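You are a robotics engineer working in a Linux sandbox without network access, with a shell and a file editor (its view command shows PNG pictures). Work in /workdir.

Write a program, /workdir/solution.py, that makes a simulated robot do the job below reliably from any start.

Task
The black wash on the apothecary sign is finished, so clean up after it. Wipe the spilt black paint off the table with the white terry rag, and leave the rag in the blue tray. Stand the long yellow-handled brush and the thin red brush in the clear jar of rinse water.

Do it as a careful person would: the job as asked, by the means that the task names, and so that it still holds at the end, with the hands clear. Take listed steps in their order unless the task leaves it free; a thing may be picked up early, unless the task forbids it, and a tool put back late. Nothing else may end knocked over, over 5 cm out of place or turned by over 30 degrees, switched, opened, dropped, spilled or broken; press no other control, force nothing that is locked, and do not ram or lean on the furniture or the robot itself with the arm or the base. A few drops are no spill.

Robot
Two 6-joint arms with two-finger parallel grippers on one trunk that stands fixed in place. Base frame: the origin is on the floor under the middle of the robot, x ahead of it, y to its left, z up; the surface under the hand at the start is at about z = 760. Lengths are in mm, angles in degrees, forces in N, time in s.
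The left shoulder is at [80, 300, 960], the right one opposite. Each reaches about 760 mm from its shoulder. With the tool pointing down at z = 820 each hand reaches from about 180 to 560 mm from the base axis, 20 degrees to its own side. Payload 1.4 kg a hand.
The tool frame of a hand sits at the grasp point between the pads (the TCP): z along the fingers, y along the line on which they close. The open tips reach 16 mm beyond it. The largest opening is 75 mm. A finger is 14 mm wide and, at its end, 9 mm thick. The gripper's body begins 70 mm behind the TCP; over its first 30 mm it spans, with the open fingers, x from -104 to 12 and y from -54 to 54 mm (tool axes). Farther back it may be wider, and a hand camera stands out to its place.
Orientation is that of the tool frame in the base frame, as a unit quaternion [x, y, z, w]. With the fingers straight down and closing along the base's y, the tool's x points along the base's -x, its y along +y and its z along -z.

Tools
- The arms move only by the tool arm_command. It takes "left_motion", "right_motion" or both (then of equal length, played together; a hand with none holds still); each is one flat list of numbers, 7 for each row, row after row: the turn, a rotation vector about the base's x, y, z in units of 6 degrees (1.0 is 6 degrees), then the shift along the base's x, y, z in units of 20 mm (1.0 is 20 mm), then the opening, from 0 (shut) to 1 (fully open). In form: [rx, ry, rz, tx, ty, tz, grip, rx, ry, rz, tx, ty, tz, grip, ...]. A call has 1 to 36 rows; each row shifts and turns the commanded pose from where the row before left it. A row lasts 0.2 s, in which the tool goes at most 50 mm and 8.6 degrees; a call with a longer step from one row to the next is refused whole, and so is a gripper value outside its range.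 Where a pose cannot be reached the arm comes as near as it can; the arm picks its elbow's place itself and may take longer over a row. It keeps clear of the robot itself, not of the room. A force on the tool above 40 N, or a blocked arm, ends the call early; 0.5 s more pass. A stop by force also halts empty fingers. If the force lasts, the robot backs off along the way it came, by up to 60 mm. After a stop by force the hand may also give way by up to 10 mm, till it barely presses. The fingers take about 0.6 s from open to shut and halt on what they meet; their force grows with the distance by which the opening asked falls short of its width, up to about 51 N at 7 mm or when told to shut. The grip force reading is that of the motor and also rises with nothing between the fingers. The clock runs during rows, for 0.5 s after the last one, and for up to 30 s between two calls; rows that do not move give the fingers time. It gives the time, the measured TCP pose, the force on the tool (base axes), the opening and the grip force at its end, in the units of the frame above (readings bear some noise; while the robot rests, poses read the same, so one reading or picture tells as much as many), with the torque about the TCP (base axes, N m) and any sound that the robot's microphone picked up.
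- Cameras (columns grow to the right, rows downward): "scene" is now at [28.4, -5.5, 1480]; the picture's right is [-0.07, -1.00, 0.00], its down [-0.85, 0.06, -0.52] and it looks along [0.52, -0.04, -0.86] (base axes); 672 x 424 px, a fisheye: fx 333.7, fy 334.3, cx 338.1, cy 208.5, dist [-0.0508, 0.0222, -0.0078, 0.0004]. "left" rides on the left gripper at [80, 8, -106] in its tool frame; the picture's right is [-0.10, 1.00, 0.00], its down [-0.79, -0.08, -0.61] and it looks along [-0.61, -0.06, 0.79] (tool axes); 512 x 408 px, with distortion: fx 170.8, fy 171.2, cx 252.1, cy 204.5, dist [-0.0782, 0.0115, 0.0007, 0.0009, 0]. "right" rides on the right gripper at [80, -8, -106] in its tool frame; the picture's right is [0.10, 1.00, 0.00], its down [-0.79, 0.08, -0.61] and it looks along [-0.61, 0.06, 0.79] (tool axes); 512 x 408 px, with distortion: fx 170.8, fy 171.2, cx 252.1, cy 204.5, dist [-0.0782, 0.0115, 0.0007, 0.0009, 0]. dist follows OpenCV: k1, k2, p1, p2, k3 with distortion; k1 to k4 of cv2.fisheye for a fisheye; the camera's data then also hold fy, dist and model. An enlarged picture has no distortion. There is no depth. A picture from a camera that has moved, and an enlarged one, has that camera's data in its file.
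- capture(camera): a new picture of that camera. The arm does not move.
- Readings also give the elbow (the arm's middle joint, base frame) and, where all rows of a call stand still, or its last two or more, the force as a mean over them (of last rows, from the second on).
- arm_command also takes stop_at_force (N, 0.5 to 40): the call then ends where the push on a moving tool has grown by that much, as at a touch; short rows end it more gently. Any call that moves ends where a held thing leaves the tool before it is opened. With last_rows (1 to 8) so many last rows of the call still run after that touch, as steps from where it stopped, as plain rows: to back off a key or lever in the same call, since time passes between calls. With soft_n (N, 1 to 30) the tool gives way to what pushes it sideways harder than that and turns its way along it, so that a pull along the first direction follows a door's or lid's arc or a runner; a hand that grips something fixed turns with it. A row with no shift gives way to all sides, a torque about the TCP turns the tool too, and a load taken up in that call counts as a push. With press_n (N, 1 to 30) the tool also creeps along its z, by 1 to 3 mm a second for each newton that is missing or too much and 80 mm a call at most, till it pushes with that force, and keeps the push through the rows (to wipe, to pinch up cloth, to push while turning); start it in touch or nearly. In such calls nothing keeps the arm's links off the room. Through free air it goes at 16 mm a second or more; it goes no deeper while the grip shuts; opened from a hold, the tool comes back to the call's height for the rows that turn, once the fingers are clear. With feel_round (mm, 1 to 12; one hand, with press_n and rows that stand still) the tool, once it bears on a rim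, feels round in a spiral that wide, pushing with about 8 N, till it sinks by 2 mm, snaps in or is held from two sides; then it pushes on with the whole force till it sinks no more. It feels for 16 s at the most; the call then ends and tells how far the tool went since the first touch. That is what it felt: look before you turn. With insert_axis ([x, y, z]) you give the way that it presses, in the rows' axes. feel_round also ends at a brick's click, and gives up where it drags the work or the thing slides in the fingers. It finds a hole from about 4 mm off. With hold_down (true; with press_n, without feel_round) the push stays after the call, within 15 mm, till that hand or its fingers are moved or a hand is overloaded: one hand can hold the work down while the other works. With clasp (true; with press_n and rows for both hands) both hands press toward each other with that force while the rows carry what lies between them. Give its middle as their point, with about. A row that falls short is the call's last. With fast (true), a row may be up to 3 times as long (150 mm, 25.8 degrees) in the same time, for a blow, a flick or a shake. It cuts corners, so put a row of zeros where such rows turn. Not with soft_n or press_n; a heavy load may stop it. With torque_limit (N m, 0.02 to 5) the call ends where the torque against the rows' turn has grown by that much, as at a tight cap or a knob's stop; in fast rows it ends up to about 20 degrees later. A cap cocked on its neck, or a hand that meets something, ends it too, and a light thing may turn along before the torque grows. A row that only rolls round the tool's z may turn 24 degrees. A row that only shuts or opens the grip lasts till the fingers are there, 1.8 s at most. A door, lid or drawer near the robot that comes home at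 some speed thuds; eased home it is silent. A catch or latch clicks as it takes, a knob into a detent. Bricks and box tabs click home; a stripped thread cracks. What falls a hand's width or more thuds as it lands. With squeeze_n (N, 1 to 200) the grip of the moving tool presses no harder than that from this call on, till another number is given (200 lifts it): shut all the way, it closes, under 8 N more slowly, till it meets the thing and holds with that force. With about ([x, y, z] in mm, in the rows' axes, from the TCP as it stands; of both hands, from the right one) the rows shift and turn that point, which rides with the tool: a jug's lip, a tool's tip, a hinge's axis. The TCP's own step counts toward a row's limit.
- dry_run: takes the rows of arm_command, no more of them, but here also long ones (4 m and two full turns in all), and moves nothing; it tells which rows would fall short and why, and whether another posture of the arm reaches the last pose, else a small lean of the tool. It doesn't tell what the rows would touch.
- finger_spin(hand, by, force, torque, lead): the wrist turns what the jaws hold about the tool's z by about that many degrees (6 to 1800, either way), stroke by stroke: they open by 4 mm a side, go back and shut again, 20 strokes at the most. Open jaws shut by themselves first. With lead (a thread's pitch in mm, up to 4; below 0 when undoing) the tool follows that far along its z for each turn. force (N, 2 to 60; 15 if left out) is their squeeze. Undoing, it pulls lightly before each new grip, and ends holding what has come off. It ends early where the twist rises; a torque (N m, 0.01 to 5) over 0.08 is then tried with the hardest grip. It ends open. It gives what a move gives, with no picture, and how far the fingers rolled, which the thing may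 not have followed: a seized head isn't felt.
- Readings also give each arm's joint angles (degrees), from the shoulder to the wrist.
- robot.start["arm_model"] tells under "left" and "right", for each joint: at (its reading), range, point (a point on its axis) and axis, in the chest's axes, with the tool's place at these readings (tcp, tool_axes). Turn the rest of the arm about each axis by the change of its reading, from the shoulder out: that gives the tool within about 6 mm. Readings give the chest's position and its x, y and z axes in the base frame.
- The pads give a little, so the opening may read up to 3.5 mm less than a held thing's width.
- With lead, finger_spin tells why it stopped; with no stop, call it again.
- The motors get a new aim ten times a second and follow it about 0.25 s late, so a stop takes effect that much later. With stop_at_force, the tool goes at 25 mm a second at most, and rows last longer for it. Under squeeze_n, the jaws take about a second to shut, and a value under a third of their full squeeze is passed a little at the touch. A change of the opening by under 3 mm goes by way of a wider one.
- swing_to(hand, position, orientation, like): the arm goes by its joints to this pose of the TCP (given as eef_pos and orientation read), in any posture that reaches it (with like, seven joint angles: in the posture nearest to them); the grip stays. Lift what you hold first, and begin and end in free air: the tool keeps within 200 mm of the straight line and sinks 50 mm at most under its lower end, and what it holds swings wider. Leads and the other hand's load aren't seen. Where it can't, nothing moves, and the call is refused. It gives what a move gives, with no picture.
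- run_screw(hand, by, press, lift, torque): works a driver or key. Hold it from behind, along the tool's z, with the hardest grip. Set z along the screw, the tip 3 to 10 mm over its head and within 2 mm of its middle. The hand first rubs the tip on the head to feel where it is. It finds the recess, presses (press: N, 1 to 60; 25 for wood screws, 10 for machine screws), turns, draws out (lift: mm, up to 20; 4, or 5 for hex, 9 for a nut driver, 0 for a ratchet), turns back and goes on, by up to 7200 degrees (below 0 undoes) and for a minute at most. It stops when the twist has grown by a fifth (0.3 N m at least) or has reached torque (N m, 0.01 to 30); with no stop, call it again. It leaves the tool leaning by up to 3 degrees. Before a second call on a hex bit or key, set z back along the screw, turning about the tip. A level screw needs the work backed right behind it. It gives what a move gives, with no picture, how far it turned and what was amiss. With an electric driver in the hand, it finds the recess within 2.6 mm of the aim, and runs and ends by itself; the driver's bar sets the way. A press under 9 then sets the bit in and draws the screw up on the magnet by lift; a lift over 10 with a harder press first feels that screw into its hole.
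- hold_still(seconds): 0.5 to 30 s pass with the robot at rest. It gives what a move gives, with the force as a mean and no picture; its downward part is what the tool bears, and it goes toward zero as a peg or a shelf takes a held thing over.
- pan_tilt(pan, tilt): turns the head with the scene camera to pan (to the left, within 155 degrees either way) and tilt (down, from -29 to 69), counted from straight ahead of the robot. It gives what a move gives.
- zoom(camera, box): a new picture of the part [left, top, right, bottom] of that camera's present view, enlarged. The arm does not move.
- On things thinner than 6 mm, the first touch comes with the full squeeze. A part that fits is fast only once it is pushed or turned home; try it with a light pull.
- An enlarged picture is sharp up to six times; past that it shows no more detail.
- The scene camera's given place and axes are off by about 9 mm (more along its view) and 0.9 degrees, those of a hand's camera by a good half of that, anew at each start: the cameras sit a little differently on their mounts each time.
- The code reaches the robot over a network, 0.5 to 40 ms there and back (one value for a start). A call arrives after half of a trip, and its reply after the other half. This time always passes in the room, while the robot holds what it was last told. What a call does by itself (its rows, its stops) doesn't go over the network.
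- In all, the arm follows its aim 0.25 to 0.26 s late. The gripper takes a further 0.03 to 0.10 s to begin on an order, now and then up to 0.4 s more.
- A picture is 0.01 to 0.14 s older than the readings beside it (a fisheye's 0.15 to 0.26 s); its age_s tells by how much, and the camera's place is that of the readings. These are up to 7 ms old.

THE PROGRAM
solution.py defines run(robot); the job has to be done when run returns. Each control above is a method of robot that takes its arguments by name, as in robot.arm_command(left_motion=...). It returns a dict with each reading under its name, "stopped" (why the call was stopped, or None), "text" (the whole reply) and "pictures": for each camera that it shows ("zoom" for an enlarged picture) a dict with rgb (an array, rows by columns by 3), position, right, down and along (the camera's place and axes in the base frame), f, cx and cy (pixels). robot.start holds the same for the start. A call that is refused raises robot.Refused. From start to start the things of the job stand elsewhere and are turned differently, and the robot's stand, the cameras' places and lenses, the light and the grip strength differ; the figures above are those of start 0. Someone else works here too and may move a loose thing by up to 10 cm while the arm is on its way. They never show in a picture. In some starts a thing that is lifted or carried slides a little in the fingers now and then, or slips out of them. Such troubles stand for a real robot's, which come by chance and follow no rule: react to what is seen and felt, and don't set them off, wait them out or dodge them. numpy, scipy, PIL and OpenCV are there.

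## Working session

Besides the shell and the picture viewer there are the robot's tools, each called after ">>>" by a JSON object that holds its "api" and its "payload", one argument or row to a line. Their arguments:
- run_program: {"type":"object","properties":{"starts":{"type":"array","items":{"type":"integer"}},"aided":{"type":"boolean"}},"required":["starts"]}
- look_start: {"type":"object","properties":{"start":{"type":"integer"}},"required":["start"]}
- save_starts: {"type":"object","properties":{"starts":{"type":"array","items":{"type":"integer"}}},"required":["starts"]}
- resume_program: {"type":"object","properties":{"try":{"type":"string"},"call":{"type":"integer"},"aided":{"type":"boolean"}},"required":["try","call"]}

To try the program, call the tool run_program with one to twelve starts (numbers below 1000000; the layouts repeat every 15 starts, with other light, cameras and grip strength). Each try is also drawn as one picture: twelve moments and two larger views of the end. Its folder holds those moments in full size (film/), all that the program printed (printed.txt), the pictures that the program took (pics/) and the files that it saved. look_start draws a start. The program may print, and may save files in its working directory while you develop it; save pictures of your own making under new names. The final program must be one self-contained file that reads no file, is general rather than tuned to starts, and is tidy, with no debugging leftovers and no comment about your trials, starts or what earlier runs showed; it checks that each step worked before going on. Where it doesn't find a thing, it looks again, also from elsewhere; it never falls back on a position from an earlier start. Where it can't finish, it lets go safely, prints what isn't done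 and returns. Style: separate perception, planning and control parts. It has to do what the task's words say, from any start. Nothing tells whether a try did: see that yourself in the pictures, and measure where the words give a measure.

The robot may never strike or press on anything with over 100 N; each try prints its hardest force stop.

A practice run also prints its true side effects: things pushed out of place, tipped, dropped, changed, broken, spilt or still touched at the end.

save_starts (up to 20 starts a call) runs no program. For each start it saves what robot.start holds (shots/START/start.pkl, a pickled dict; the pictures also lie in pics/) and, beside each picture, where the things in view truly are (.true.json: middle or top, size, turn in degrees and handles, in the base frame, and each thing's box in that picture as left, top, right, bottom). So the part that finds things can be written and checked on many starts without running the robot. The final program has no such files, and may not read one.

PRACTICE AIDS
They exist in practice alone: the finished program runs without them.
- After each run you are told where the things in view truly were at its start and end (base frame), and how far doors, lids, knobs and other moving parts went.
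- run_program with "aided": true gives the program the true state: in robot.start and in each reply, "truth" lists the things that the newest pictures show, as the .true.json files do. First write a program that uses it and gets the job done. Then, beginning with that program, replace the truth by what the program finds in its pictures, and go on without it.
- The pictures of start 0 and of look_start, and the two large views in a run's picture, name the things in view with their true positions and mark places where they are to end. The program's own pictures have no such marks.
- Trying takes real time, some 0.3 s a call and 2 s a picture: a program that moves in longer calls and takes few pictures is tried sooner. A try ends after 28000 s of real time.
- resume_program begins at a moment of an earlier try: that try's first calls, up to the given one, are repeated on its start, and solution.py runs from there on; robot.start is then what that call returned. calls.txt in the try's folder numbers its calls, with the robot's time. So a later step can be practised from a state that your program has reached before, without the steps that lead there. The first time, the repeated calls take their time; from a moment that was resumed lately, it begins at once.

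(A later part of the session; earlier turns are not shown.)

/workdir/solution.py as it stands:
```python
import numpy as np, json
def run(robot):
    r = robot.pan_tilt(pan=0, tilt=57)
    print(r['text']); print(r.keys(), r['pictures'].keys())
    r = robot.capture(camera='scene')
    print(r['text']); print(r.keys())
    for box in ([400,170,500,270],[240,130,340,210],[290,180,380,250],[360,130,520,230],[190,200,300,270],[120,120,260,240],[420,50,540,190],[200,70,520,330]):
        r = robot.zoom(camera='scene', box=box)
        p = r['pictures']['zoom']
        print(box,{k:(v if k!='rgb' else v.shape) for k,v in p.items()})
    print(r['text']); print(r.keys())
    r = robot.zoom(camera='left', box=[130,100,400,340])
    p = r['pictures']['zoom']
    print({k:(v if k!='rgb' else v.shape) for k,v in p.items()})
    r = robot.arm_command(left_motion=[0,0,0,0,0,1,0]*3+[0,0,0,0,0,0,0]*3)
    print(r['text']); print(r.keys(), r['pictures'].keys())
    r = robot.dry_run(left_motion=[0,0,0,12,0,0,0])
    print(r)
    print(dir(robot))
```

>>> {"api": "run_program", "payload": {
  "starts": [0],
  "aided": true
}}

```text
start 0: the program ran to its end; ended at 3 s after 13 calls; force stops 0; side effects: none; picture: runs/003_start0/film.png
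truly, at the start (base frame, mm): terry rag middle [607.0, 130.0, 769.0]; sorting tray top [278.0, -61.0, 762.0], turned -169.0 degrees; flat paint brush middle [538.0, -296.0, 767.0], turned 63.0 degrees; water jar middle [353.0, -240.0, 825.0], turned -42.0 degrees; detail brush middle [387.0, 251.0, 763.0], turned -78.0 degrees; tube cap middle [577.0, -325.0, 784.0], turned 92.0 degrees; pearl grey paint tube middle [660.0, -323.0, 773.0], turned 92.0 degrees; tube cap middle [498.0, 442.0, 784.0], turned 93.0 degrees; lamp black paint tube middle [581.0, 446.0, 773.0], turned 93.0 degrees; apothecary sign middle [686.0, -111.0, 766.0], turned -90.0 degrees; tube cap middle [503.0, 545.0, 784.0], turned 87.0 degrees; felt sheet middle [711.0, -117.0, 761.0]; antique gold paint tube middle [586.0, 540.0, 773.0], turned 87.0 degrees; dragonfly middle [800.0, -301.0, 762.0], turned -89.0 degrees; tube cap middle [493.0, 613.0, 784.0], turned 92.0 degrees; sorting tray middle [278.0, -61.0, 772.0], turned -166.0 degrees
truly, at the end (base frame, mm): terry rag middle [607.0, 130.0, 769.0]; sorting tray top [278.0, -61.0, 762.0], turned -169.0 degrees; flat paint brush middle [538.0, -296.0, 767.0], turned 63.0 degrees; water jar middle [353.0, -240.0, 825.0], turned -42.0 degrees; detail brush middle [387.0, 251.0, 763.0], turned -78.0 degrees; tube cap middle [577.0, -325.0, 784.0], turned 92.0 degrees; pearl grey paint tube middle [660.0, -323.0, 773.0], turned 92.0 degrees; tube cap middle [498.0, 442.0, 784.0], turned 93.0 degrees; lamp black paint tube middle [581.0, 446.0, 773.0], turned 93.0 degrees; apothecary sign middle [686.0, -111.0, 766.0], turned -90.0 degrees; felt sheet middle [711.0, -117.0, 761.0]; tube cap middle [503.0, 545.0, 784.0], turned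 87.0 degrees; dragonfly middle [800.0, -301.0, 762.0], turned -89.0 degrees; antique gold paint tube middle [586.0, 540.0, 773.0], turned 87.0 degrees; sorting tray middle [278.0, -61.0, 772.0], turned -166.0 degrees; tube cap middle [493.0, 613.0, 784.0], turned 92.0 degrees
'centre': [538.0, -296.0, 767.0], 'size': [330.0, 16.0, 10.0], 'yaw': 63.0, 'tilt': 11, 'foot_top_z': [756.0, 779.0]}, {'name': 'water jar', 'centre': [353.0, -240.0, 825.0], 'size': [106.0, 103.0, 130.0], 'yaw': -42.0, 'tilt': 0, 'foot_top_z': [760.0, 890.0]}, {'name': 'detail brush', 'centre': [387.0, 251.0, 763.0], 'size': [180.0, 6.0, 6.0], 'yaw': -78.0, 'tilt': 0, 'foot_top_z': [760.0, 766.0]}, {'name': 'tube cap', 'centre': [577.0, -325.0, 784.0], 'size': [33.0, 33.0, 19.0], 'yaw': 92.0, 'tilt': 82, 'foot_top_z': [767.0, 802.0]}, {'name': 'pearl grey paint tube', 'centre': [660.0, -323.0, 773.0], 'size': [68.0, 43.0, 170.0], 'yaw': 92.0, 'tilt': 82, 'foot_top_z': [740.0, 805.0]}, {'name': 'tube cap', 'centre': [498.0, 442.0, 784.0], 'size': [33.0, 33.0, 19.0], 'yaw': 93.0, 'tilt': 82, 'foot_top_z': [767.0, 802.0]}, {'name': 'lamp black paint tube', 'centre': [581.0, 446.0, 773.0], 'size': [68.0, 43.0, 170.0], 'yaw': 93.0, 'tilt': 82, 'foot_top_z': [740.0, 805.0]}, {'name': 'apothecary sign', 'centre': [686.0, -111.0, 766.0], 'size': [328.0, 198.0, 10.0], 'yaw': -90.0, 'tilt': 0, 'foot_top_z': [761.0, 771.0]}, {'name': 'felt sheet', 'centre': [711.0, -117.0, 761.0], 'corners': [[843.0, -286.0, 761.0], [847.0, 48.0, 761.0], [576.0, 53.0, 761.0], [573.0, -282.0, 761.0]], 'top_z': 766.0}, {'name': 'tube cap', 'centre': [503.0, 545.0, 784.0], 'size': [33.0, 33.0, 19.0], 'yaw': 87.0, 'tilt': 82, 'foot_top_z': [767.0, 802.0]}, {'name': 'dragonfly', 'centre': [800.0, -301.0, 762.0], 'size': [35.0, 40.0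, 4.0], 'yaw': -89.0, 'tilt': 2, 'foot_top_z': [760.0, 765.0]}, {'name': 'antique gold paint tube', 'centre': [586.0, 540.0, 773.0], 'size': [68.0, 43.0, 170.0], 'yaw': 87.0, 'tilt': 82, 'foot_top_z': [740.0, 805.0]}, {'name': 'sorting tray', 'centre': [278.0, -61.0, 772.0], 'size': [180.0, 120.0, 25.0], 'yaw': -166.0, 'tilt': 0, 'foot_top_z': [760.0, 785.0]}, {'name': 'tube cap', 'centre': [493.0, 613.0, 784.0], 'size': [33.0, 33.0, 19.0], 'yaw': 92.0, 'tilt': 82, 'foot_top_z': [767.0, 802.0]}], 'pictures': {}}
['Refused', '__class__', '__delattr__', '__dict__', '__dir__', '__doc__', '__eq__', '__firstlineno__', '__format__', '__ge__', '__getattr__', '__getattribute__', '__getstate__', '__gt__', '__hash__', '__init__', '__init_subclass__', '__le__', '__lt__', '__module__', '__ne__', '__new__', '__reduce__', '__reduce_ex__', '__repr__', '__setattr__', '__sizeof__', '__static_attributes__', '__str__', '__subclasshook__', '__weakref__', '_answer', '_n', 'start']
```

```bash
cd /workdir; ls -R runs/003_start0 | head -60; cut -c1-700 runs/003_start0/printed.txt | grep -v "^left_\|^right_\|^chest" | head -60; cat runs/003_start0/calls.txt
```

```text
runs/003_start0:
calls.txt
film
film.png
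pics
printed.txt
solution.py

runs/003_start0/film:
00_0s.png
01_0s.png
02_0s.png
03_1s.png
04_1s.png
05_1s.png
06_1s.png
07_1s.png
08_1s.png
09_3s.png
10_3s.png
11_3s.png

runs/003_start0/pics:
000_left.json
000_left.png
000_right.json
000_right.png
000_scene.json
000_scene.png
002_scene.json
002_scene.png
003_zoom.json
003_zoom.png
004_zoom.json
004_zoom.png
005_zoom.json
005_zoom.png
006_zoom.json
006_zoom.png
007_zoom.json
007_zoom.png
008_zoom.json
008_zoom.png
009_zoom.json
009_zoom.png
010_zoom.json
010_zoom.png
011_zoom.json
011_zoom.png
clock: 1.1
head pan, tilt: [0.0, 57.1]
dict_keys(['stopped', 'text', 'clock', 'left_eef_pos', 'left_orientation', 'left_force', 'left_ft_torque', 'left_gripper_width', 'left_grasp_force', 'left_joint angles', 'left_elbow', 'right_eef_pos', 'right_orientation', 'right_force', 'right_ft_torque', 'right_gripper_width', 'right_grasp_force', 'right_joint angles', 'right_elbow', 'chest position', 'chest axes', 'head pan, tilt', 'truth', 'pictures']) dict_keys([])
taken
dict_keys(['stopped', 'text', 'taken', 'truth', 'pictures'])
[400, 170, 500, 270] {'position': array([3.0800e+01, 1.0000e-01, 1.4823e+03]), 'right': array([ 6.e-04, -1.e+00,  0.e+00]), 'down': array([-8.394e-01, -5.000e-04, -5.436e-01]), 'along': array([ 5.436e-01,  3.000e-04, -8.394e-01]), 'f': 1899.2, 'cx': -357.4, 'cy': 261.6, 'age_s': 0.246, 'rgb': (672, 672, 3)}
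[240, 130, 340, 210] {'position': array([3.0800e+01, 1.0000e-01, 1.4823e+03]), 'right': array([ 6.e-04, -1.e+00,  0.e+00]), 'down': array([-8.394e-01, -5.000e-04, -5.436e-01]), 'along': array([ 5.436e-01,  3.000e-04, -8.394e-01]), 'f': 2121.5, 'cx': 659.5, 'cy': 594.6, 'age_s': 0.219, 'rgb': (672, 672, 3)}
[290, 180, 380, 250] {'position': array([3.0800e+01, 1.0000e-01, 1.4823e+03]), 'right': array([ 6.e-04, -1.e+00,  0.e+00]), 'down': array([-8.393e-01, -5.000e-04, -5.436e-01]), 'along': array([ 5.436e-01,  4.000e-04, -8.393e-01]), 'f': 2461.8, 'cx': 359.5, 'cy': 286.9, 'age_s': 0.236, 'rgb': (672, 672, 3)}
[360, 130, 520, 230] {'position': array([3.0800e+01, 1.0000e-01, 1.4823e+03]), 'right': array([ 7.e-04, -1.e+00,  0.e+00]), 'down': array([-8.393e-01, -5.000e-04, -5.436e-01]), 'along': array([ 5.436e-01,  4.000e-04, -8.393e-01]), 'f': 1185.3, 'cx': -78.0, 'cy': 454.2, 'age_s': 0.232, 'rgb': (672, 672, 3)}
[190, 200, 300, 270] {'position': array([3.0800e+01, 1.0000e-01, 1.4823e+03]), 'right': array([ 7.e-04, -1.e+00,  0.e+00]), 'down': array([-8.393e-01, -5.000e-04, -5.436e-01]), 'along': array([ 5.436e-01,  4.000e-04, -8.393e-01]), 'f': 1803.5, 'cx': 878.9, 'cy': 178.7, 'age_s': 0.219, 'rgb': (672, 672, 3)}
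[120, 120, 260, 240] {'position': array([3.0800e+01, 1.0000e-01, 1.4823e+03]), 'right': array([ 7.e-04, -1.e+00,  0.e+00]), 'down': array([-8.393e-01, -6.000e-04, -5.436e-01]), 'along': array([ 5.436e-01,  4.000e-04, -8.393e-01]), 'f': 1170.5, 'cx': 952.7, 'cy': 462.1, 'age_s': 0.249, 'rgb': (672, 672, 3)}
[420, 50, 540, 190] {'position': array([3.0800e+01, 1.0000e-01, 1.4823e+03]), 'right': array([ 7.e-04, -1.e+00,  0.e+00]), 'down': array([-8.393e-01, -6.000e-04, -5.436e-01]), 'along': array([ 5.436e-01,  4.000e-04, -8.393e-01]), 'f': 1192.8, 'cx': -286.3, 'cy': 739.5, 'age_s': 0.235, 'rgb': (672, 672, 3)}
[200, 70, 520, 330] {'position': array([3.0800e+01, 1.0000e-01, 1.4823e+03]), 'right': array([ 7.e-04, -1.e+00,  0.e+00]), 'down': array([-8.393e-01, -6.000e-04, -5.436e-01]), 'along': array([ 5.436e-01,  4.000e-04, -8.393e-01]), 'f': 585.7, 'cx': 279.8, 'cy': 356.6, 'age_s': 0.232, 'rgb': (672, 672, 3)}
1.76 times; it has an f, cx and cy of its own
dict_keys(['stopped', 'text', '1.76 times; it has an f, cx and cy of its own', 'truth', 'pictures'])
{'position': array([319.1, 306.9, 998.9]), 'right': array([0.1074, 0.9942, 0.0063]), 'down': array([ 0.7804, -0.0882,  0.619 ]), 'along': array([ 0.616 , -0.0615, -0.7854]), 'f': 265.9, 'cx': 232.9, 'cy': 177.1, 'age_s': 0.077, 'rgb': (410, 512, 3)}
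clock: 3.1
left joints allow a turn about the tool's z of: [120.0, -120.0]
head pan, tilt: [0.0, 57.1]
dict_keys(['stopped', 'text', 'clock', 'left_eef_pos', 'left_orientation', 'left_force', 'left_mean force', 'left_ft_torque', 'left_gripper_width', 'left_grasp_force', 'left_joint angles', 'left_elbow', 'right_eef_pos', 'right_orientation', 'right_force', 'right_mean force', 'right_ft_torque', 'right_gripper_width', 'right_grasp_force', 'right_joint angles', 'right_elbow', "left joints allow a turn about the tool's z of", 'chest position', 'chest axes', 'head pan, tilt', 'truth', 'pictures']) dict_keys([])
{'stopped': None, 'text': 'left hand would fall short: row 1 (row 1: joint 4 at its end (1 is at the shoulder); short by 160.0 mm and 0.0 degrees; no clear posture reaches the last pose from here)', 'left hand would fall short': 'row 1 (row 1: joint 4 at its end (1 is at the shoulder); short by 160.0 mm and 0.0 degrees; no clear posture reaches the last pose from here)', 'truth': [{'name': 'terry rag', 'centre': [607.0, 130.0, 769.0], 'corners': [[651.0, 207.0, 766.0], [570.0, 207.0, 764.0], [552.0, 79.0, 764.0], [622.0, 44.0, 778.0]], 'top_z': 793.0}, {'name': 'sorting tray', 'top': [278.0, -61.0, 762.0], 'size': [160.0, 100.0], 'yaw': -169.0}, {'name': 'flat paint brush', 'centre': [538.0,
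['Refused', '__class__', '__delattr__', '__dict__', '__dir__', '__doc__', '__eq__', '__firstlineno__', '__format__', '__ge__', '__getattr__', '__getattribute__', '__getstate__', '__gt__', '__hash__', '__init__', '__init_subclass__', '__le__', '__lt__', '__module__', '__ne__', '__new__', '__reduce__', '__reduce_ex__', '__repr__', '__setattr__', '__sizeof__', '__static_attributes__', '__str__', '__subclasshook__', '__weakref__', '_answer', '_n', 'start']
1 1.1 s pan_tilt
2 1.1 s capture
3 1.1 s zoom
4 1.1 s zoom
5 1.2 s zoom
6 1.2 s zoom
7 1.2 s zoom
8 1.3 s zoom
9 1.3 s zoom
10 1.3 s zoom
11 1.4 s zoom
12 3.1 s arm_command
13 3.1 s dry_run
```

```bash
cd /workdir; cat > mont.py <<'E'
import sys
from PIL import Image, ImageDraw
def mont(out,files,cols=3,w=None):
    ims=[Image.open(f).convert('RGB') for f in files]
    if w: ims=[i.resize((w,int(i.height*w/i.width)),Image.LANCZOS) for i in ims]
    W=max(i.width for i in ims);H=max(i.height for i in ims)
    rows=(len(ims)+cols-1)//cols
    m=Image.new('RGB',(W*cols,H*rows))
    for k,i in enumerate(ims):
        m.paste(i,((k%cols)*W,(k//cols)*H))
        ImageDraw.Draw(m).text(((k%cols)*W+3,(k//cols)*H+3),'/'.join(files[k].split('/')[-3:]).replace('/pics','').replace('.png',''),fill=(255,0,255))
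    m.save(out)
if __name__=='__main__':
    mont(sys.argv[1],sys.argv[4:],int(sys.argv[2]),int(sys.argv[3]) or None)
E
python3 mont.py view/a.png 3 560 runs/003_start0/pics/00[3-8]_zoom.png; python3 mont.py view/b.png 3 560 runs/003_start0/pics/009_zoom.png runs/003_start0/pics/01[01]_zoom.png
```

```text
(no output)
```

View /workdir/view/a.png

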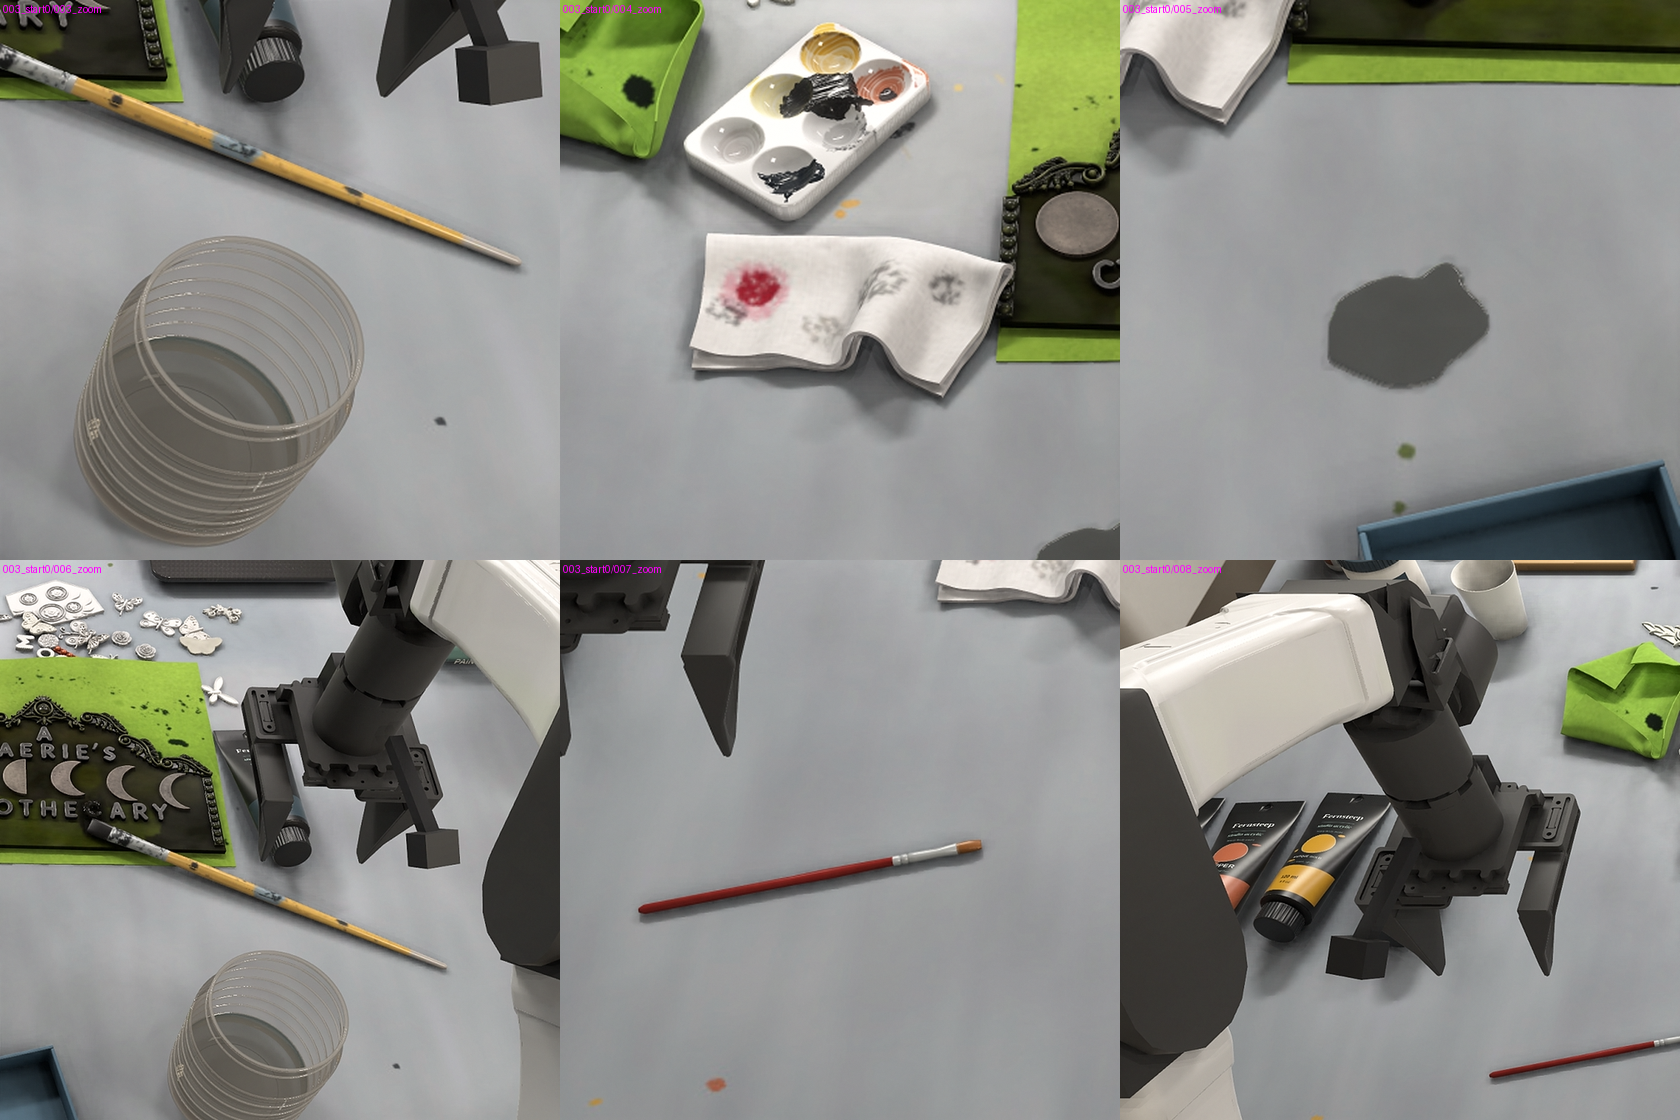

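View /workdir/view/b.png

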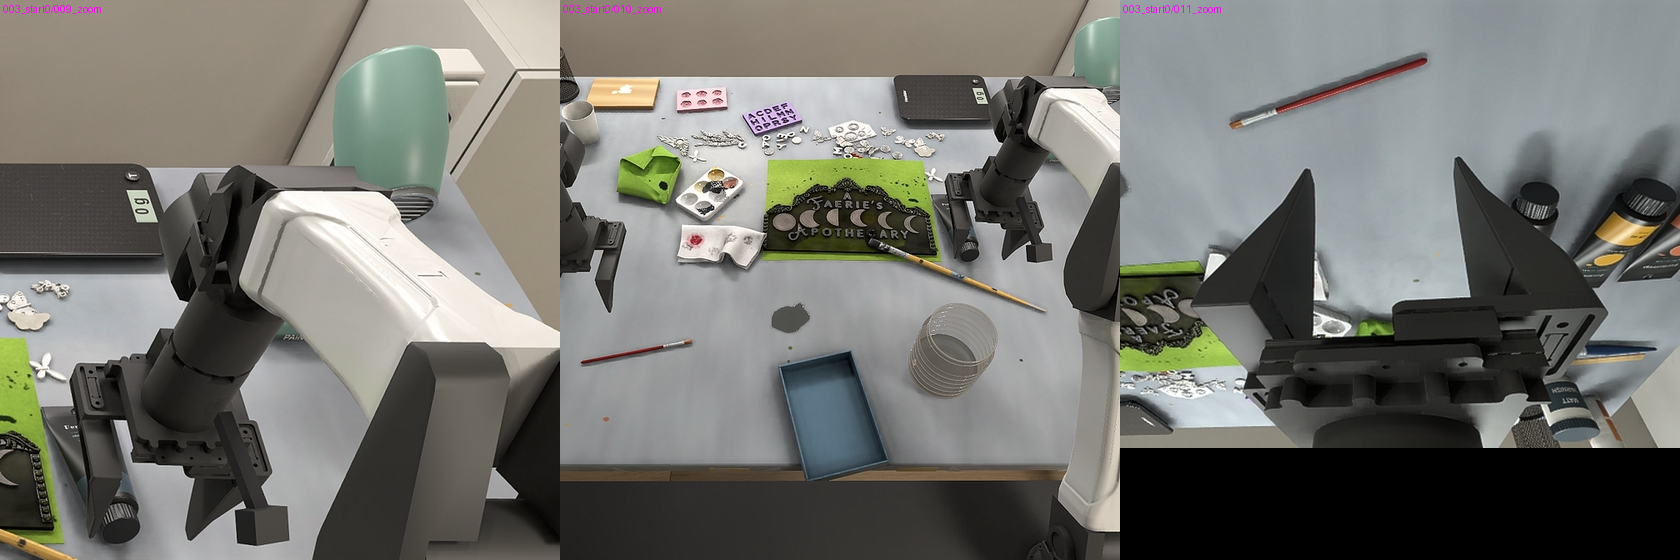

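View /workdir/runs/003_start0/film.png

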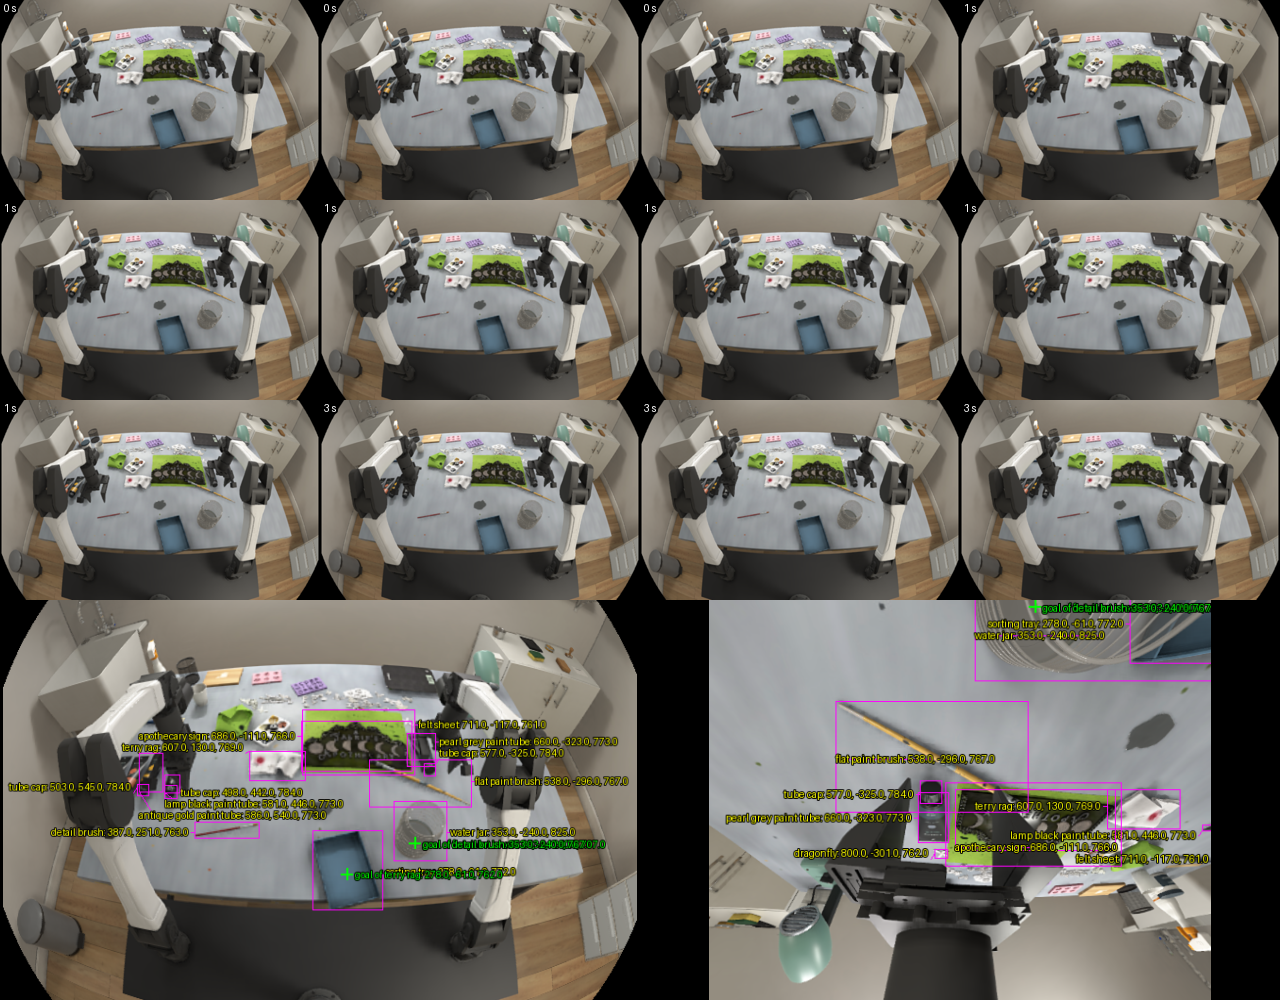

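```bash
cd /workdir; grep -A22 "^clock: 3.1" runs/003_start0/printed.txt | cut -c1-200; cat > kin.py <<'E'
import numpy as np
from scipy.spatial.transform import Rotation as Rot

def unit(v):
    v = np.asarray(v, float)
    return v / np.linalg.norm(v)

def rot(axis, deg):
    return Rot.from_rotvec(unit(axis) * np.radians(deg)).as_matrix()

class Poe:
    def __init__(s, m, chest):
        s.m = m; s.chest = np.array(chest)
    def fk(s, q):
        m = s.m
        R = np.eye(3); t = np.zeros(3); pts = []; axs = []
        for i in range(7):
            a = np.array(m['axis'][i]); p = np.array(m['point'][i])
            pts.append(R @ p + t + s.chest); axs.append(R @ a)
            if np.linalg.norm(a) < .5: continue
            Ri = rot(a, q[i] - m['at'][i])
            t = R @ (p - Ri @ p) + t; R = R @ Ri
        return R @ np.array(m['tcp']) + t + s.chest, R @ np.array(m['tool_axes']).T, pts, axs
if __name__ == '__main__':
    import pickle
    np.set_printoptions(precision=3, suppress=True)
    for i in (0,1,7):
      s = pickle.load(open(f'shots/{i}/start.pkl', 'rb'))
      for h in ('left', 'right'):
        k = Poe(s['arm_model'][h], s['chest position'])
        p, R, pts, axs = k.fk([0, 0, 0, 90, 0, 90, 0])
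        print(i,h, p, R.round(3).tolist()); 
        if i==0:
            for a, b in zip(pts, axs): print('  ', a, b)
E
python3 kin.py
```

```text
clock: 3.1
left_eef_pos: [398.3, 299.7, 947.0]
left_orientation: [0.004, 1.0, 0.003, -0.002]
left_force: [0.7, -0.5, -1.0]
left_mean force: [0.46, -0.3, -1.8]
left_ft_torque: [0.01, -0.04, 0.01]
left_gripper_width: 0.3
left_grasp_force: 34.1
left_joint angles: [0.2, 25.0, 0.0, 81.6, 73.7, 90.3, -0.3]
left_elbow: [190.5, 299.6, 1200.4]
right_eef_pos: [498.8, -298.7, 887.9]
right_orientation: [-0.005, 1.0, -0.004, 0.003]
right_force: [0.2, 0.3, 0.2]
right_mean force: [0.53, 0.07, -0.38]
right_ft_torque: [-0.02, 0.02, 0.0]
right_gripper_width: 74.9
right_grasp_force: 0.1
right_joint angles: [0.3, 52.4, 0.0, 49.6, 77.6, 90.4, -0.3]
right_elbow: [288.7, -295.1, 1120.5]
left joints allow a turn about the tool's z of: [120.0, -120.0]
chest position: [-0.1, 0.1, 960.0]
chest axes: [[1.0, 0.0, 0.0], [0.0, 1.0, 0.0], [0.0, 0.0, 1.0]]
head pan, tilt: [0.0, 57.1]
0 left [ 565.233  300.097 1239.938] [[-0.0, 0.0, 1.0], [-0.0, 1.0, -0.0], [-1.0, -0.0, -0.0]]
   [ 59.9 300.1 919.1] [ 0.  0. -1.]
   [ 79.9   300.084 960.   ] [0. 1. 0.]
   [ 79.9   300.084 960.   ] [0. 0. 0.]
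   [  79.922  300.074 1224.039] [0. 1. 0.]
   [ 324.934  300.098 1284.01 ] [0. 1. 0.]
   [ 399.009  300.066 1323.514] [ 0. -0.  1.]
   [ 434.239  300.11  1283.979] [-1.  0.  0.]
0 right [ 565.209 -299.902 1239.971] [[0.0, 0.0, 1.0], [-0.0, 1.0, 0.0], [-1.0, -0.0, 0.0]]
   [  59.9 -299.9  919.1] [0. 0. 1.]
   [  79.9   -299.901  960.   ] [-0.  1.  0.]
   [  79.9   -299.901  960.   ] [0. 0. 0.]
   [  79.892 -299.868 1223.964] [-0.  1. -0.]
   [ 324.962 -299.844 1284.005] [-0.  1. -0.]
   [ 398.897 -299.845 1323.468] [ 0.  0. -1.]
   [ 434.264 -299.827 1283.956] [1. 0. 0.]
1 left [ 565.505  300.04  1239.846] [[-0.0, -0.0, 1.0], [-0.0, 1.0, 0.0], [-1.0, -0.0, -0.0]]
1 right [ 565.518 -299.992 1239.951] [[-0.0, -0.0, 1.0], [0.0, 1.0, 0.0], [-1.0, 0.0, 0.0]]
7 left [ 565.084  300.046 1239.929] [[0.0, -0.0, 1.0], [-0.0, 1.0, -0.0], [-1.0, -0.0, 0.0]]
7 right [ 565.183 -299.99  1239.875] [[-0.0, -0.0, 1.0], [-0.0, 1.0, 0.0], [-1.0, -0.0, -0.0]]
```

```bash
mkdir -p /workdir/parts /workdir/exp; cd /workdir; cat > exp/base.py <<'E'
import numpy as np, pickle
from scipy.spatial.transform import Rotation as Rot
np.set_printoptions(precision=1, suppress=True, linewidth=160)
SIDE = {'left': 1.0, 'right': -1.0}
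UPPER, FORE, FORE_BEND = 264.0, float(np.hypot(245, 60)), float(np.degrees(np.arctan2(60, 245)))
LIM = np.array([[-148, 148], [-88, 118], [2, 175], [-88, 88], [-88, 88], [-118, 118]], float)
def unit(v):
    v = np.asarray(v, float); return v / np.linalg.norm(v)
def rot(axis, deg):
    return Rot.from_rotvec(unit(axis) * np.radians(deg)).as_matrix()
def fk(hand, q):
    az, sh, el, pi, yaw, roll = np.radians(q)
    r = np.array([np.cos(az), np.sin(az), 0]); n = np.array([-np.sin(az), np.cos(az), 0]); up = np.array([0, 0, 1.])
    d = lambda a: r * np.sin(a) + up * np.cos(a)
    S = np.array([60, 300 * SIDE[hand], 960]) + 20 * r
    E = S + UPPER * d(sh); J = E + FORE * d(sh + el - np.radians(FORE_BEND))
    u = d(sh + el + pi); W = J + 74 * u
    z = u * np.cos(yaw) + n * np.sin(yaw); y0 = n * np.cos(yaw) - u * np.sin(yaw); x0 = np.cross(y0, z)
    x = x0 * np.cos(roll) + y0 * np.sin(roll)
    R = np.stack([x, np.cross(z, x), z], 1)
    return W + 166.3 * z + 44 * x, R
def ik(hand, p, R):
    x, z = R[:, 0], R[:, 2]
    W = p - 166.3 * z - 44 * x - np.array([60, 300 * SIDE[hand], 960])
    az = np.arctan2(W[1], W[0]); r = np.array([np.cos(az), np.sin(az), 0]); n = np.array([-np.sin(az), np.cos(az), 0])
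    yaw = np.arcsin(np.clip(z @ n, -1, 1)); tot = np.arctan2(z @ r, z[2]) % (2 * np.pi)
    u = r * np.sin(tot) + np.array([0, 0, np.cos(tot)])
    y0 = n * np.cos(yaw) - u * np.sin(yaw); x0 = np.cross(y0, z)
    roll = np.arctan2(x @ y0, x @ x0)
    a, b = W @ r - 20 - 74 * np.sin(tot), W[2] - 74 * np.cos(tot)
    c = (a * a + b * b - UPPER ** 2 - FORE ** 2) / (2 * UPPER * FORE)
    if abs(c) > 1: return None
    bend = np.arccos(c)
    sh = np.arctan2(a, b) - np.arctan2(FORE * np.sin(bend), UPPER + FORE * c)
    el = bend + np.radians(FORE_BEND)
    return np.degrees([az, sh, el, tot - sh - el, yaw, roll])
def pose(r, h):
    return np.array(r[h + '_eef_pos']), Rot.from_quat(r[h + '_orientation']).as_matrix()
def rv(R): return np.degrees(Rot.from_matrix(R).as_rotvec())
def rows_between(poses, grip):
    out = []
    for (p0, R0), (p1, R1) in zip(poses, poses[1:]):
        out += list(rv(R1 @ R0.T) / 6) + list((p1 - p0) / 20) + [grip]
    return [float(v) for v in out]
def line(a, b, mm=25, deg=6):
    w = rv(b[1] @ a[1].T); n = int(max(1, np.ceil(np.linalg.norm(b[0] - a[0]) / mm), np.ceil(np.linalg.norm(w) / deg)))
    return [(a[0] + (b[0] - a[0]) * t, Rot.from_rotvec(np.radians(w) * t).as_matrix() @ a[1]) for t in np.linspace(0, 1, n + 1)]
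def jline(h, a, b, mm=30, deg=6):
    qa, qb = ik(h, *a), ik(h, *b)
    n = 1
    while True:
        P = [fk(h, qa + (qb - qa) * t) for t in np.linspace(0, 1, n + 1)]
        if all(np.linalg.norm(v[0] - u[0]) < mm and np.linalg.norm(rv(v[1] @ u[1].T)) < deg for u, v in zip(P, P[1:])): return P
        n += 1
def orient(zdir, ydir):
    z = unit(zdir); y = unit(ydir - z * (z @ ydir)); return np.stack([np.cross(y, z), y, z], 1)
def tilted(az, tilt, roll=0):
    return rot([0, 0, 1], az) @ rot([0, 1, 0], 180 - tilt) @ rot([0, 0, 1], roll)
E
cat > exp/e1.py <<'E'
def run(robot):
    h = 'left'
    r = robot.start
    cmd = pose(r, h)
    def show(tag, r):
        m = pose(r, h)
        print(tag, 'cmd', cmd[0], 'err', m[0] - cmd[0], rv(m[1] @ cmd[1].T), 'q', ik(h, *m), 'dq', ik(h,*m)-ik(h,*cmd), 'F', r[h + '_force'], r['stopped'], r['clock'])
    print(r['left_joint angles'], ik(h, *cmd))
    for i in range(3):
        r = robot.arm_command(left_motion=[0, 0, 0, 0, 0, 0, 1] * 2); show('zero', r)
    def go(t, **k):
        nonlocal cmd
        P = jline(h, cmd, t, **k)
        for i in range(0, len(P) - 1, 36):
            r = robot.arm_command(left_motion=rows_between(P[i:i + 37], 1))
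        cmd = t
        return r
    for p, R in [([400, 300, 950], tilted(0, 0)), ([400, 300, 890], tilted(0, 0)), ([400, 300, 950], tilted(0, 0)), ([400, 300, 890], tilted(0, 0)),
                 ([600, 150, 900], tilted(-15, 40)), ([600, 150, 850], tilted(-15, 40)), ([600, 150, 900], tilted(-15, 40)), ([650, 100, 900], tilted(-15, 55, 90)),
                 ([450, -150, 1000], tilted(-50, 85, 0)), ([400, 300, 890], tilted(0, 0))]:
        r = go((np.array(p, float), R)); show('go', r); print('     ', r['left_joint angles'])
        r = robot.hold_still(seconds=1); show('hold', r)
    for i in range(6):
        r = go((cmd[0] + [2, 0, 0], cmd[1])); show('step', r)
    for i in range(6):
        r = go((cmd[0] + [0, 0, 2], cmd[1])); show('step', r)
    for i in range(6):
        r = go((cmd[0] + [0, 2, 0], cmd[1])); show('step', r)
E
cat exp/base.py exp/e1.py > solution.py
```

```text
(no output)
```

>>> {"api": "run_program", "payload": {
  "starts": [1]
}}

```text
start 1: the program ran to its end; ended at 52 s after 41 calls; force stops 0; side effects: none; picture: runs/004_start1/film.png
truly, at the start (base frame, mm): terry rag middle [657.0, 130.0, 769.0]; sorting tray top [346.0, -37.0, 762.0], turned 100.0 degrees; flat paint brush middle [588.0, -296.0, 767.0], turned 63.0 degrees; water jar middle [436.0, -308.0, 825.0], turned -92.0 degrees; detail brush middle [362.0, 163.0, 763.0], turned 148.0 degrees; tube cap middle [548.0, 442.0, 784.0], turned 93.0 degrees; lamp black paint tube middle [631.0, 446.0, 773.0], turned 93.0 degrees; sorting tray middle [346.0, -37.0, 772.0], turned 103.0 degrees; tube cap middle [553.0, 545.0, 784.0], turned 87.0 degrees; tube cap middle [627.0, -325.0, 784.0], turned 92.0 degrees; antique gold paint tube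 middle [636.0, 540.0, 773.0], turned 87.0 degrees; tube cap middle [543.0, 613.0, 784.0], turned 92.0 degrees; copper paint tube middle [626.0, 617.0, 773.0], turned 92.0 degrees; pearl grey paint tube middle [710.0, -323.0, 773.0], turned 92.0 degrees; paint palette middle [793.0, 162.0, 766.0], turned -90.0 degrees; tube cap middle [548.0, 700.0, 784.0], turned 90.0 degrees
truly, at the end (base frame, mm): terry rag middle [657.0, 130.0, 769.0]; sorting tray top [346.0, -37.0, 762.0], turned 100.0 degrees; flat paint brush middle [588.0, -296.0, 767.0], turned 63.0 degrees; water jar middle [436.0, -308.0, 825.0], turned -92.0 degrees; detail brush middle [362.0, 163.0, 763.0], turned 148.0 degrees; tube cap middle [548.0, 442.0, 784.0], turned 93.0 degrees; lamp black paint tube middle [631.0, 446.0, 773.0], turned 93.0 degrees; sorting tray middle [346.0, -37.0, 772.0], turned 103.0 degrees; tube cap middle [553.0, 545.0, 784.0], turned 87.0 degrees; tube cap middle [627.0, -325.0, 784.0], turned 92.0 degrees; antique gold paint tube middle [636.0, 540.0, 773.0], turned 87.0 degrees; tube cap middle [543.0, 613.0, 784.0], turned 92.0 degrees; copper paint tube middle [626.0, 617.0, 773.0], turned 92.0 degrees; pearl grey paint tube middle [710.0, -323.0, 773.0], turned 92.0 degrees; paint palette middle [793.0, 162.0, 766.0], turned -90.0 degrees; tube cap middle [548.0, 700.0, 784.0], turned 90.0 degrees
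0.9 -0.4 -0.2  0.2] F [-3.7, -0.1, -0.9] None 40.8
step cmd [408. 300. 890.] err [-1.  -0.8  2.7] [-0.2 -0.2 -0.2] q [-0.  28.2 89.1 62.4 -0.2  0.2] dq [-0.  -0.6  0.2  0.1 -0.2  0.2] F [-6.4, 0.0, 0.0] None 41.5
step cmd [410. 300. 890.] err [-1.1 -0.8  2. ] [-0.2 -0.5 -0.3] q [-0.1 28.5 88.9 62.2 -0.2  0.3] dq [-0.1 -0.8  0.6 -0.3 -0.2  0.3] F [-5.0, 0.4, 0.2] None 42.2
step cmd [412. 300. 890.] err [-0.9 -1.4  1.6] [-0.2 -0.3 -0.3] q [-0.1 29.1 88.1 62.5 -0.2  0.2] dq [-0.1 -0.6  0.5 -0.2 -0.2  0.2] F [-3.9, 0.1, -0.6] None 43.0
step cmd [412. 300. 892.] err [-0.5 -0.9  0.8] [-0.2 -0.3 -0.2] q [-0.1 29.1 87.8 62.8 -0.2  0.2] dq [-0.1 -0.5  0.5 -0.4 -0.2  0.2] F [-4.7, 0.5, -0.4] None 43.7
step cmd [412. 300. 894.] err [-1.  -1.4  0.2] [-0.2 -0.2 -0.2] q [-0.1 29.  87.6 63.1 -0.2  0.1] dq [-0.1 -0.5  0.6 -0.4 -0.2  0.1] F [-3.6, -0.3, -0.4] None 44.4
step cmd [412. 300. 896.] err [-1.9 -1.1 -1.1] [-0.2  0.1 -0.2] q [-0.1 29.1 87.3 63.6 -0.2  0.1] dq [-0.1 -0.3  0.7 -0.3 -0.2  0.1] F [-3.5, 0.2, -2.1] None 45.1
step cmd [412. 300. 898.] err [-1.6 -1.  -1.1] [-0.2  0.1 -0.1] q [-0.1 29.1 86.9 64.1 -0.2  0.1] dq [-0.1 -0.2  0.6 -0.3 -0.2  0.1] F [-2.0, 0.0, -0.9] None 45.8
step cmd [412. 300. 900.] err [-1.4 -0.9 -1.8] [-0.2  0.1 -0.1] q [-0.  29.1 86.6 64.4 -0.2  0.1] dq [-0.  -0.1  0.6 -0.4 -0.2  0.1] F [-2.1, -0.3, -1.1] None 46.5
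step cmd [412. 300. 902.] err [-2.4 -0.8 -2.8] [-0.2  0.3 -0.1] q [-0.  29.  86.5 64.8 -0.2  0.1] dq [-0.  -0.1  0.8 -0.4 -0.2  0.1] F [-2.7, 0.6, -1.3] None 47.2
step cmd [412. 302. 902.] err [-2.2 -2.1 -2.9] [-0.2  0.3 -0. ] q [ 0.1 29.1 86.5 64.8 -0.2  0.1] dq [-0.2 -0.   0.8 -0.4 -0.2 -0.2] F [-2.8, -0.9, -1.7] None 48.0
step cmd [412. 304. 902.] err [-2.2 -2.6 -2.8] [-0.2  0.3  0.1] q [ 0.3 29.1 86.5 64.8 -0.2  0.2] dq [-0.3 -0.   0.8 -0.4 -0.2 -0.4] F [-2.4, -0.4, -1.0] None 48.7
step cmd [412. 306. 902.] err [-1.7 -3.4 -2. ] [-0.2  0.3  0.2] q [ 0.5 29.2 86.2 65.  -0.2  0.3] dq [-0.4  0.   0.5 -0.2 -0.2 -0.6] F [-3.0, -0.6, -1.3] None 49.4
step cmd [412. 308. 902.] err [-0.9 -3.1 -0.6] [-0.2  0.1  0.2] q [ 0.8 29.1 85.9 65.1 -0.2  0.6] dq [-0.3 -0.1  0.3 -0.1 -0.2 -0.6] F [0.7, -0.9, -1.1] None 50.1
step cmd [412. 310. 902.] err [-0.8 -2.6 -0.7] [-0.2  0.2  0.2] q [ 1.2 29.2 85.8 65.3 -0.2  1. ] dq [-0.3  0.1  0.1  0.1 -0.2 -0.5] F [-2.7, -0.6, -0.4] None 50.8
step cmd [412. 312. 902.] err [-1.1 -3.2 -0.8] [-0.2  0.1  0.3] q [ 1.4 29.  86.  65.1 -0.2  1.1] dq [-0.3 -0.1  0.4 -0.1 -0.2 -0.7] F [-2.0, 0.0, -1.4] None 51.5
```

```bash
cd /workdir; head -38 runs/004_start1/printed.txt | cut -c1-220
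```

```text
[-0.2, 26.8, 0.0, 93.2, 59.8, 89.8, -0.3] [ 0.2 26.8 93.2 59.8 -0.2  0.4]
zero cmd [397.7 300.9 884.5] err [0.1 0.2 0. ] [-0.   0.   0.1] q [ 0.3 26.8 93.2 59.9 -0.2  0.4] dq [ 0.   0.  -0.   0.   0.  -0.1] F [0.1, 0.2, -0.4] None 0.9
zero cmd [397.7 300.9 884.5] err [0.1 0.2 0. ] [-0.   0.   0.1] q [ 0.3 26.8 93.2 59.9 -0.2  0.4] dq [ 0.   0.  -0.   0.   0.  -0.1] F [-0.5, 0.1, 0.3] None 1.9
zero cmd [397.7 300.9 884.5] err [0.1 0.2 0. ] [-0.   0.   0.1] q [ 0.3 26.8 93.2 59.9 -0.2  0.4] dq [ 0.   0.  -0.   0.   0.  -0.1] F [-0.5, -0.7, 0.2] None 2.8
go cmd [400. 300. 950.] err [-3.8 -1.1 -6. ] [ 0.   0.8 -0.1] q [-0.2 25.1 82.2 73.5 -0.  -0.1] dq [-0.2 -0.   1.5 -0.7 -0.  -0.1] F [-3.7, 0.9, -3.3] None 3.9
      [0.2, 25.1, 0.0, 82.2, 73.5, 90.0, 0.1]
hold cmd [400. 300. 950.] err [-3.4 -1.9 -5.4] [-0.   0.7  0.1] q [-0.3 25.  82.1 73.5 -0.  -0.4] dq [-0.3 -0.1  1.4 -0.7 -0.  -0.4] F [-1.1, 0.2, -2.0] None 5.4
go cmd [400. 300. 890.] err [ 1.3 -1.2  3.7] [-0.  -0.6  0.2] q [-0.2 26.6 91.3 61.5  0.  -0.4] dq [-0.2 -0.5 -0.3  0.2  0.  -0.4] F [-1.4, 0.3, 2.0] None 6.5
      [0.1, 26.6, 0.0, 91.3, 61.5, 90.0, 0.4]
hold cmd [400. 300. 890.] err [ 1.2 -1.7  3.7] [-0.  -0.6  0.1] q [-0.2 26.6 91.3 61.5  0.  -0.4] dq [-0.2 -0.5 -0.2  0.2  0.  -0.4] F [-1.2, 0.0, 0.9] None 8.0
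go cmd [400. 300. 950.] err [-1.4 -0.8 -5.8] [-0.   0.8  0.2] q [-0.1 25.6 81.4 73.8 -0.  -0.3] dq [-0.1  0.5  0.7 -0.4 -0.  -0.3] F [0.3, 0.0, -3.1] None 9.2
      [0.1, 25.6, 0.0, 81.4, 73.8, 90.0, 0.3]
hold cmd [400. 300. 950.] err [-1.2 -0.8 -5.8] [-0.   0.8  0.2] q [-0.1 25.7 81.3 73.8 -0.  -0.3] dq [-0.1  0.6  0.6 -0.4 -0.  -0.3] F [0.9, -1.0, -1.7] None 10.7
go cmd [400. 300. 890.] err [ 1.2 -1.2  4.5] [-0.  -0.7  0.2] q [-0.2 26.4 91.3 61.5  0.  -0.4] dq [-0.2 -0.6 -0.2  0.2  0.  -0.4] F [1.2, -0.4, 1.7] None 11.8
      [0.2, 26.4, 0.0, 91.3, 61.6, 90.0, 0.3]
hold cmd [400. 300. 890.] err [ 1.1 -1.1  4.5] [-0.  -0.6  0.2] q [-0.1 26.5 91.2 61.7  0.  -0.4] dq [-0.1 -0.6 -0.3  0.3  0.  -0.4] F [-0.6, -0.2, 1.1] None 13.3
go cmd [600. 150. 900.] err [-3.6  1.5  1.6] [0.1 0.1 0.1] q [-15.6  39.8  75.1  25.2   0.4  -0.5] dq [ 0.  -0.9  1.1 -0.1  0.1 -0. ] F [-9.6, 3.5, -1.2] None 15.6
      [15.6, 39.7, 0.0, 75.2, 25.2, 90.5, 0.5]
hold cmd [600. 150. 900.] err [-3.6  0.8  2.1] [0.2 0.  0.1] q [-15.7  39.7  75.2  25.2   0.6  -0.5] dq [-0.1 -1.   1.1 -0.1  0.3 -0.1] F [-5.7, 2.8, 0.0] None 17.1
go cmd [600. 150. 850.] err [ 1.1 -1.1  7.3] [-0.1 -0.5  0.1] q [-15.7  43.3  79.7  16.4   0.5  -0.6] dq [-0.1 -0.6 -0.4  0.6  0.1 -0.1] F [0.5, 0.7, 3.5] None 18.0
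      [15.7, 43.3, 0.0, 79.8, 16.4, 90.6, 0.6]
hold cmd [600. 150. 850.] err [ 1.3 -0.4  7.5] [-0.1 -0.5  0.1] q [-15.6  43.3  79.7  16.5   0.4  -0.5] dq [-0.  -0.6 -0.5  0.6  0.  -0. ] F [0.2, 0.3, 0.7] None 19.5
go cmd [600. 150. 900.] err [ -0.6  -0.6 -13.5] [0.5 1.3 0.1] q [-15.7  42.4  73.6  25.4   0.6  -0.6] dq [-0.1  1.7 -0.5  0.1  0.2 -0.1] F [7.0, -1.7, -1.5] None 20.4
      [15.7, 42.3, 0.0, 73.6, 25.4, 90.6, 0.6]
hold cmd [600. 150. 900.] err [ -0.5  -0.7 -13. ] [0.3 1.2 0. ] q [-15.7  42.2  73.8  25.2   0.5  -0.5] dq [-0.1  1.6 -0.3 -0.1  0.1 -0.1] F [2.2, -0.9, -1.6] None 21.9
go cmd [650. 100. 900.] err [1.8 0.5 7.9] [-0.9 -0.4  0.2] q [-24.7  44.   84.5  -3.7   7.7  83.8] dq [ 0.2 -0.6 -0.5  0.4 -0.4 -0.5] F [2.9, -2.3, 3.2] None 25.7
      [24.7, 43.9, 0.0, 84.6, -3.9, 97.7, -83.9]
hold cmd [650. 100. 900.] err [1.6 0.4 7.5] [-0.9 -0.4  0.2] q [-24.7  44.   84.6  -3.8   7.7  83.8] dq [ 0.2 -0.6 -0.4  0.3 -0.4 -0.5] F [1.2, 0.1, 1.9] None 27.2
go cmd [ 450. -150. 1000.] err [ 5.3 -0.3 -9.6] [0.7 0.4 0.8] q [-48.6  29.4 105.9 -39.4  -0.6   0.3] dq [ 0.2  1.6 -0.8  0.   0.6  0.2] F [3.7, -3.6, -0.9] None 31.0
      [48.6, 29.3, 0.0, 105.8, -39.3, 89.4, -0.3]
hold cmd [ 450. -150. 1000.] err [ 5.2 -0.4 -9.8] [0.8 0.4 0.9] q [-48.6  29.4 105.8 -39.3  -0.5   0.3] dq [ 0.1  1.6 -0.9  0.2  0.8  0.2] F [2.2, -3.2, -0.9] None 32.5
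go cmd [400. 300. 890.] err [-1.2 -0.6 -2.3] [-0.3  0.5 -0.3] q [ 0.  27.4 91.7 61.4 -0.3  0.4] dq [ 0.   0.3  0.2 -0.  -0.3  0.4] F [-0.3, -0.2, -1.5] None 37.2
      [0.0, 27.5, 0.0, 91.6, 61.5, 89.7, -0.3]
hold cmd [400. 300. 890.] err [-0.9 -0.5 -2.3] [-0.2  0.5 -0.3] q [-0.  27.5 91.6 61.4 -0.2  0.3] dq [-0.   0.4  0.1  0.  -0.2  0.3] F [-0.1, -0.8, -0.9] None 38.7
step cmd [402. 300. 890.] err [-1.5 -0.8 -0.7] [-0.2  0.3 -0.3] q [-0.1 27.6 91.1 61.7 -0.2  0.3] dq [-0.1  0.   0.2  0.1 -0.2  0.3] F [-6.8, -0.4, -1.9] None 39.4
step cmd [404. 300. 890.] err [-1.7 -0.6  0.3] [-0.2 -0.1 -0.3] q [-0.  27.5 90.9 61.5 -0.2  0.3] dq [-0.  -0.5  0.6 -0.3 -0.2  0.3] F [-4.0, -0.5, -1.1] None 40.1
step cmd [406. 300. 890.] err [-1.8 -0.4  1.8] [-0.2 -0.5 -0.2] q [ 0.  27.5 90.5 61.6 -0.2  0.2] dq [ 0.  -0.9  0.9 -0.4 -0.2  0.2] F [-3.7, -0.1, -0.9] None 40.8
step cmd [408. 300. 890.] err [-1.  -0.8  2.7] [-0.2 -0.2 -0.2] q [-0.  28.2 89.1 62.4 -0.2  0.2] dq [-0.  -0.6  0.2  0.1 -0.2  0.2] F [-6.4, 0.0, 0.0] None 41.5
```

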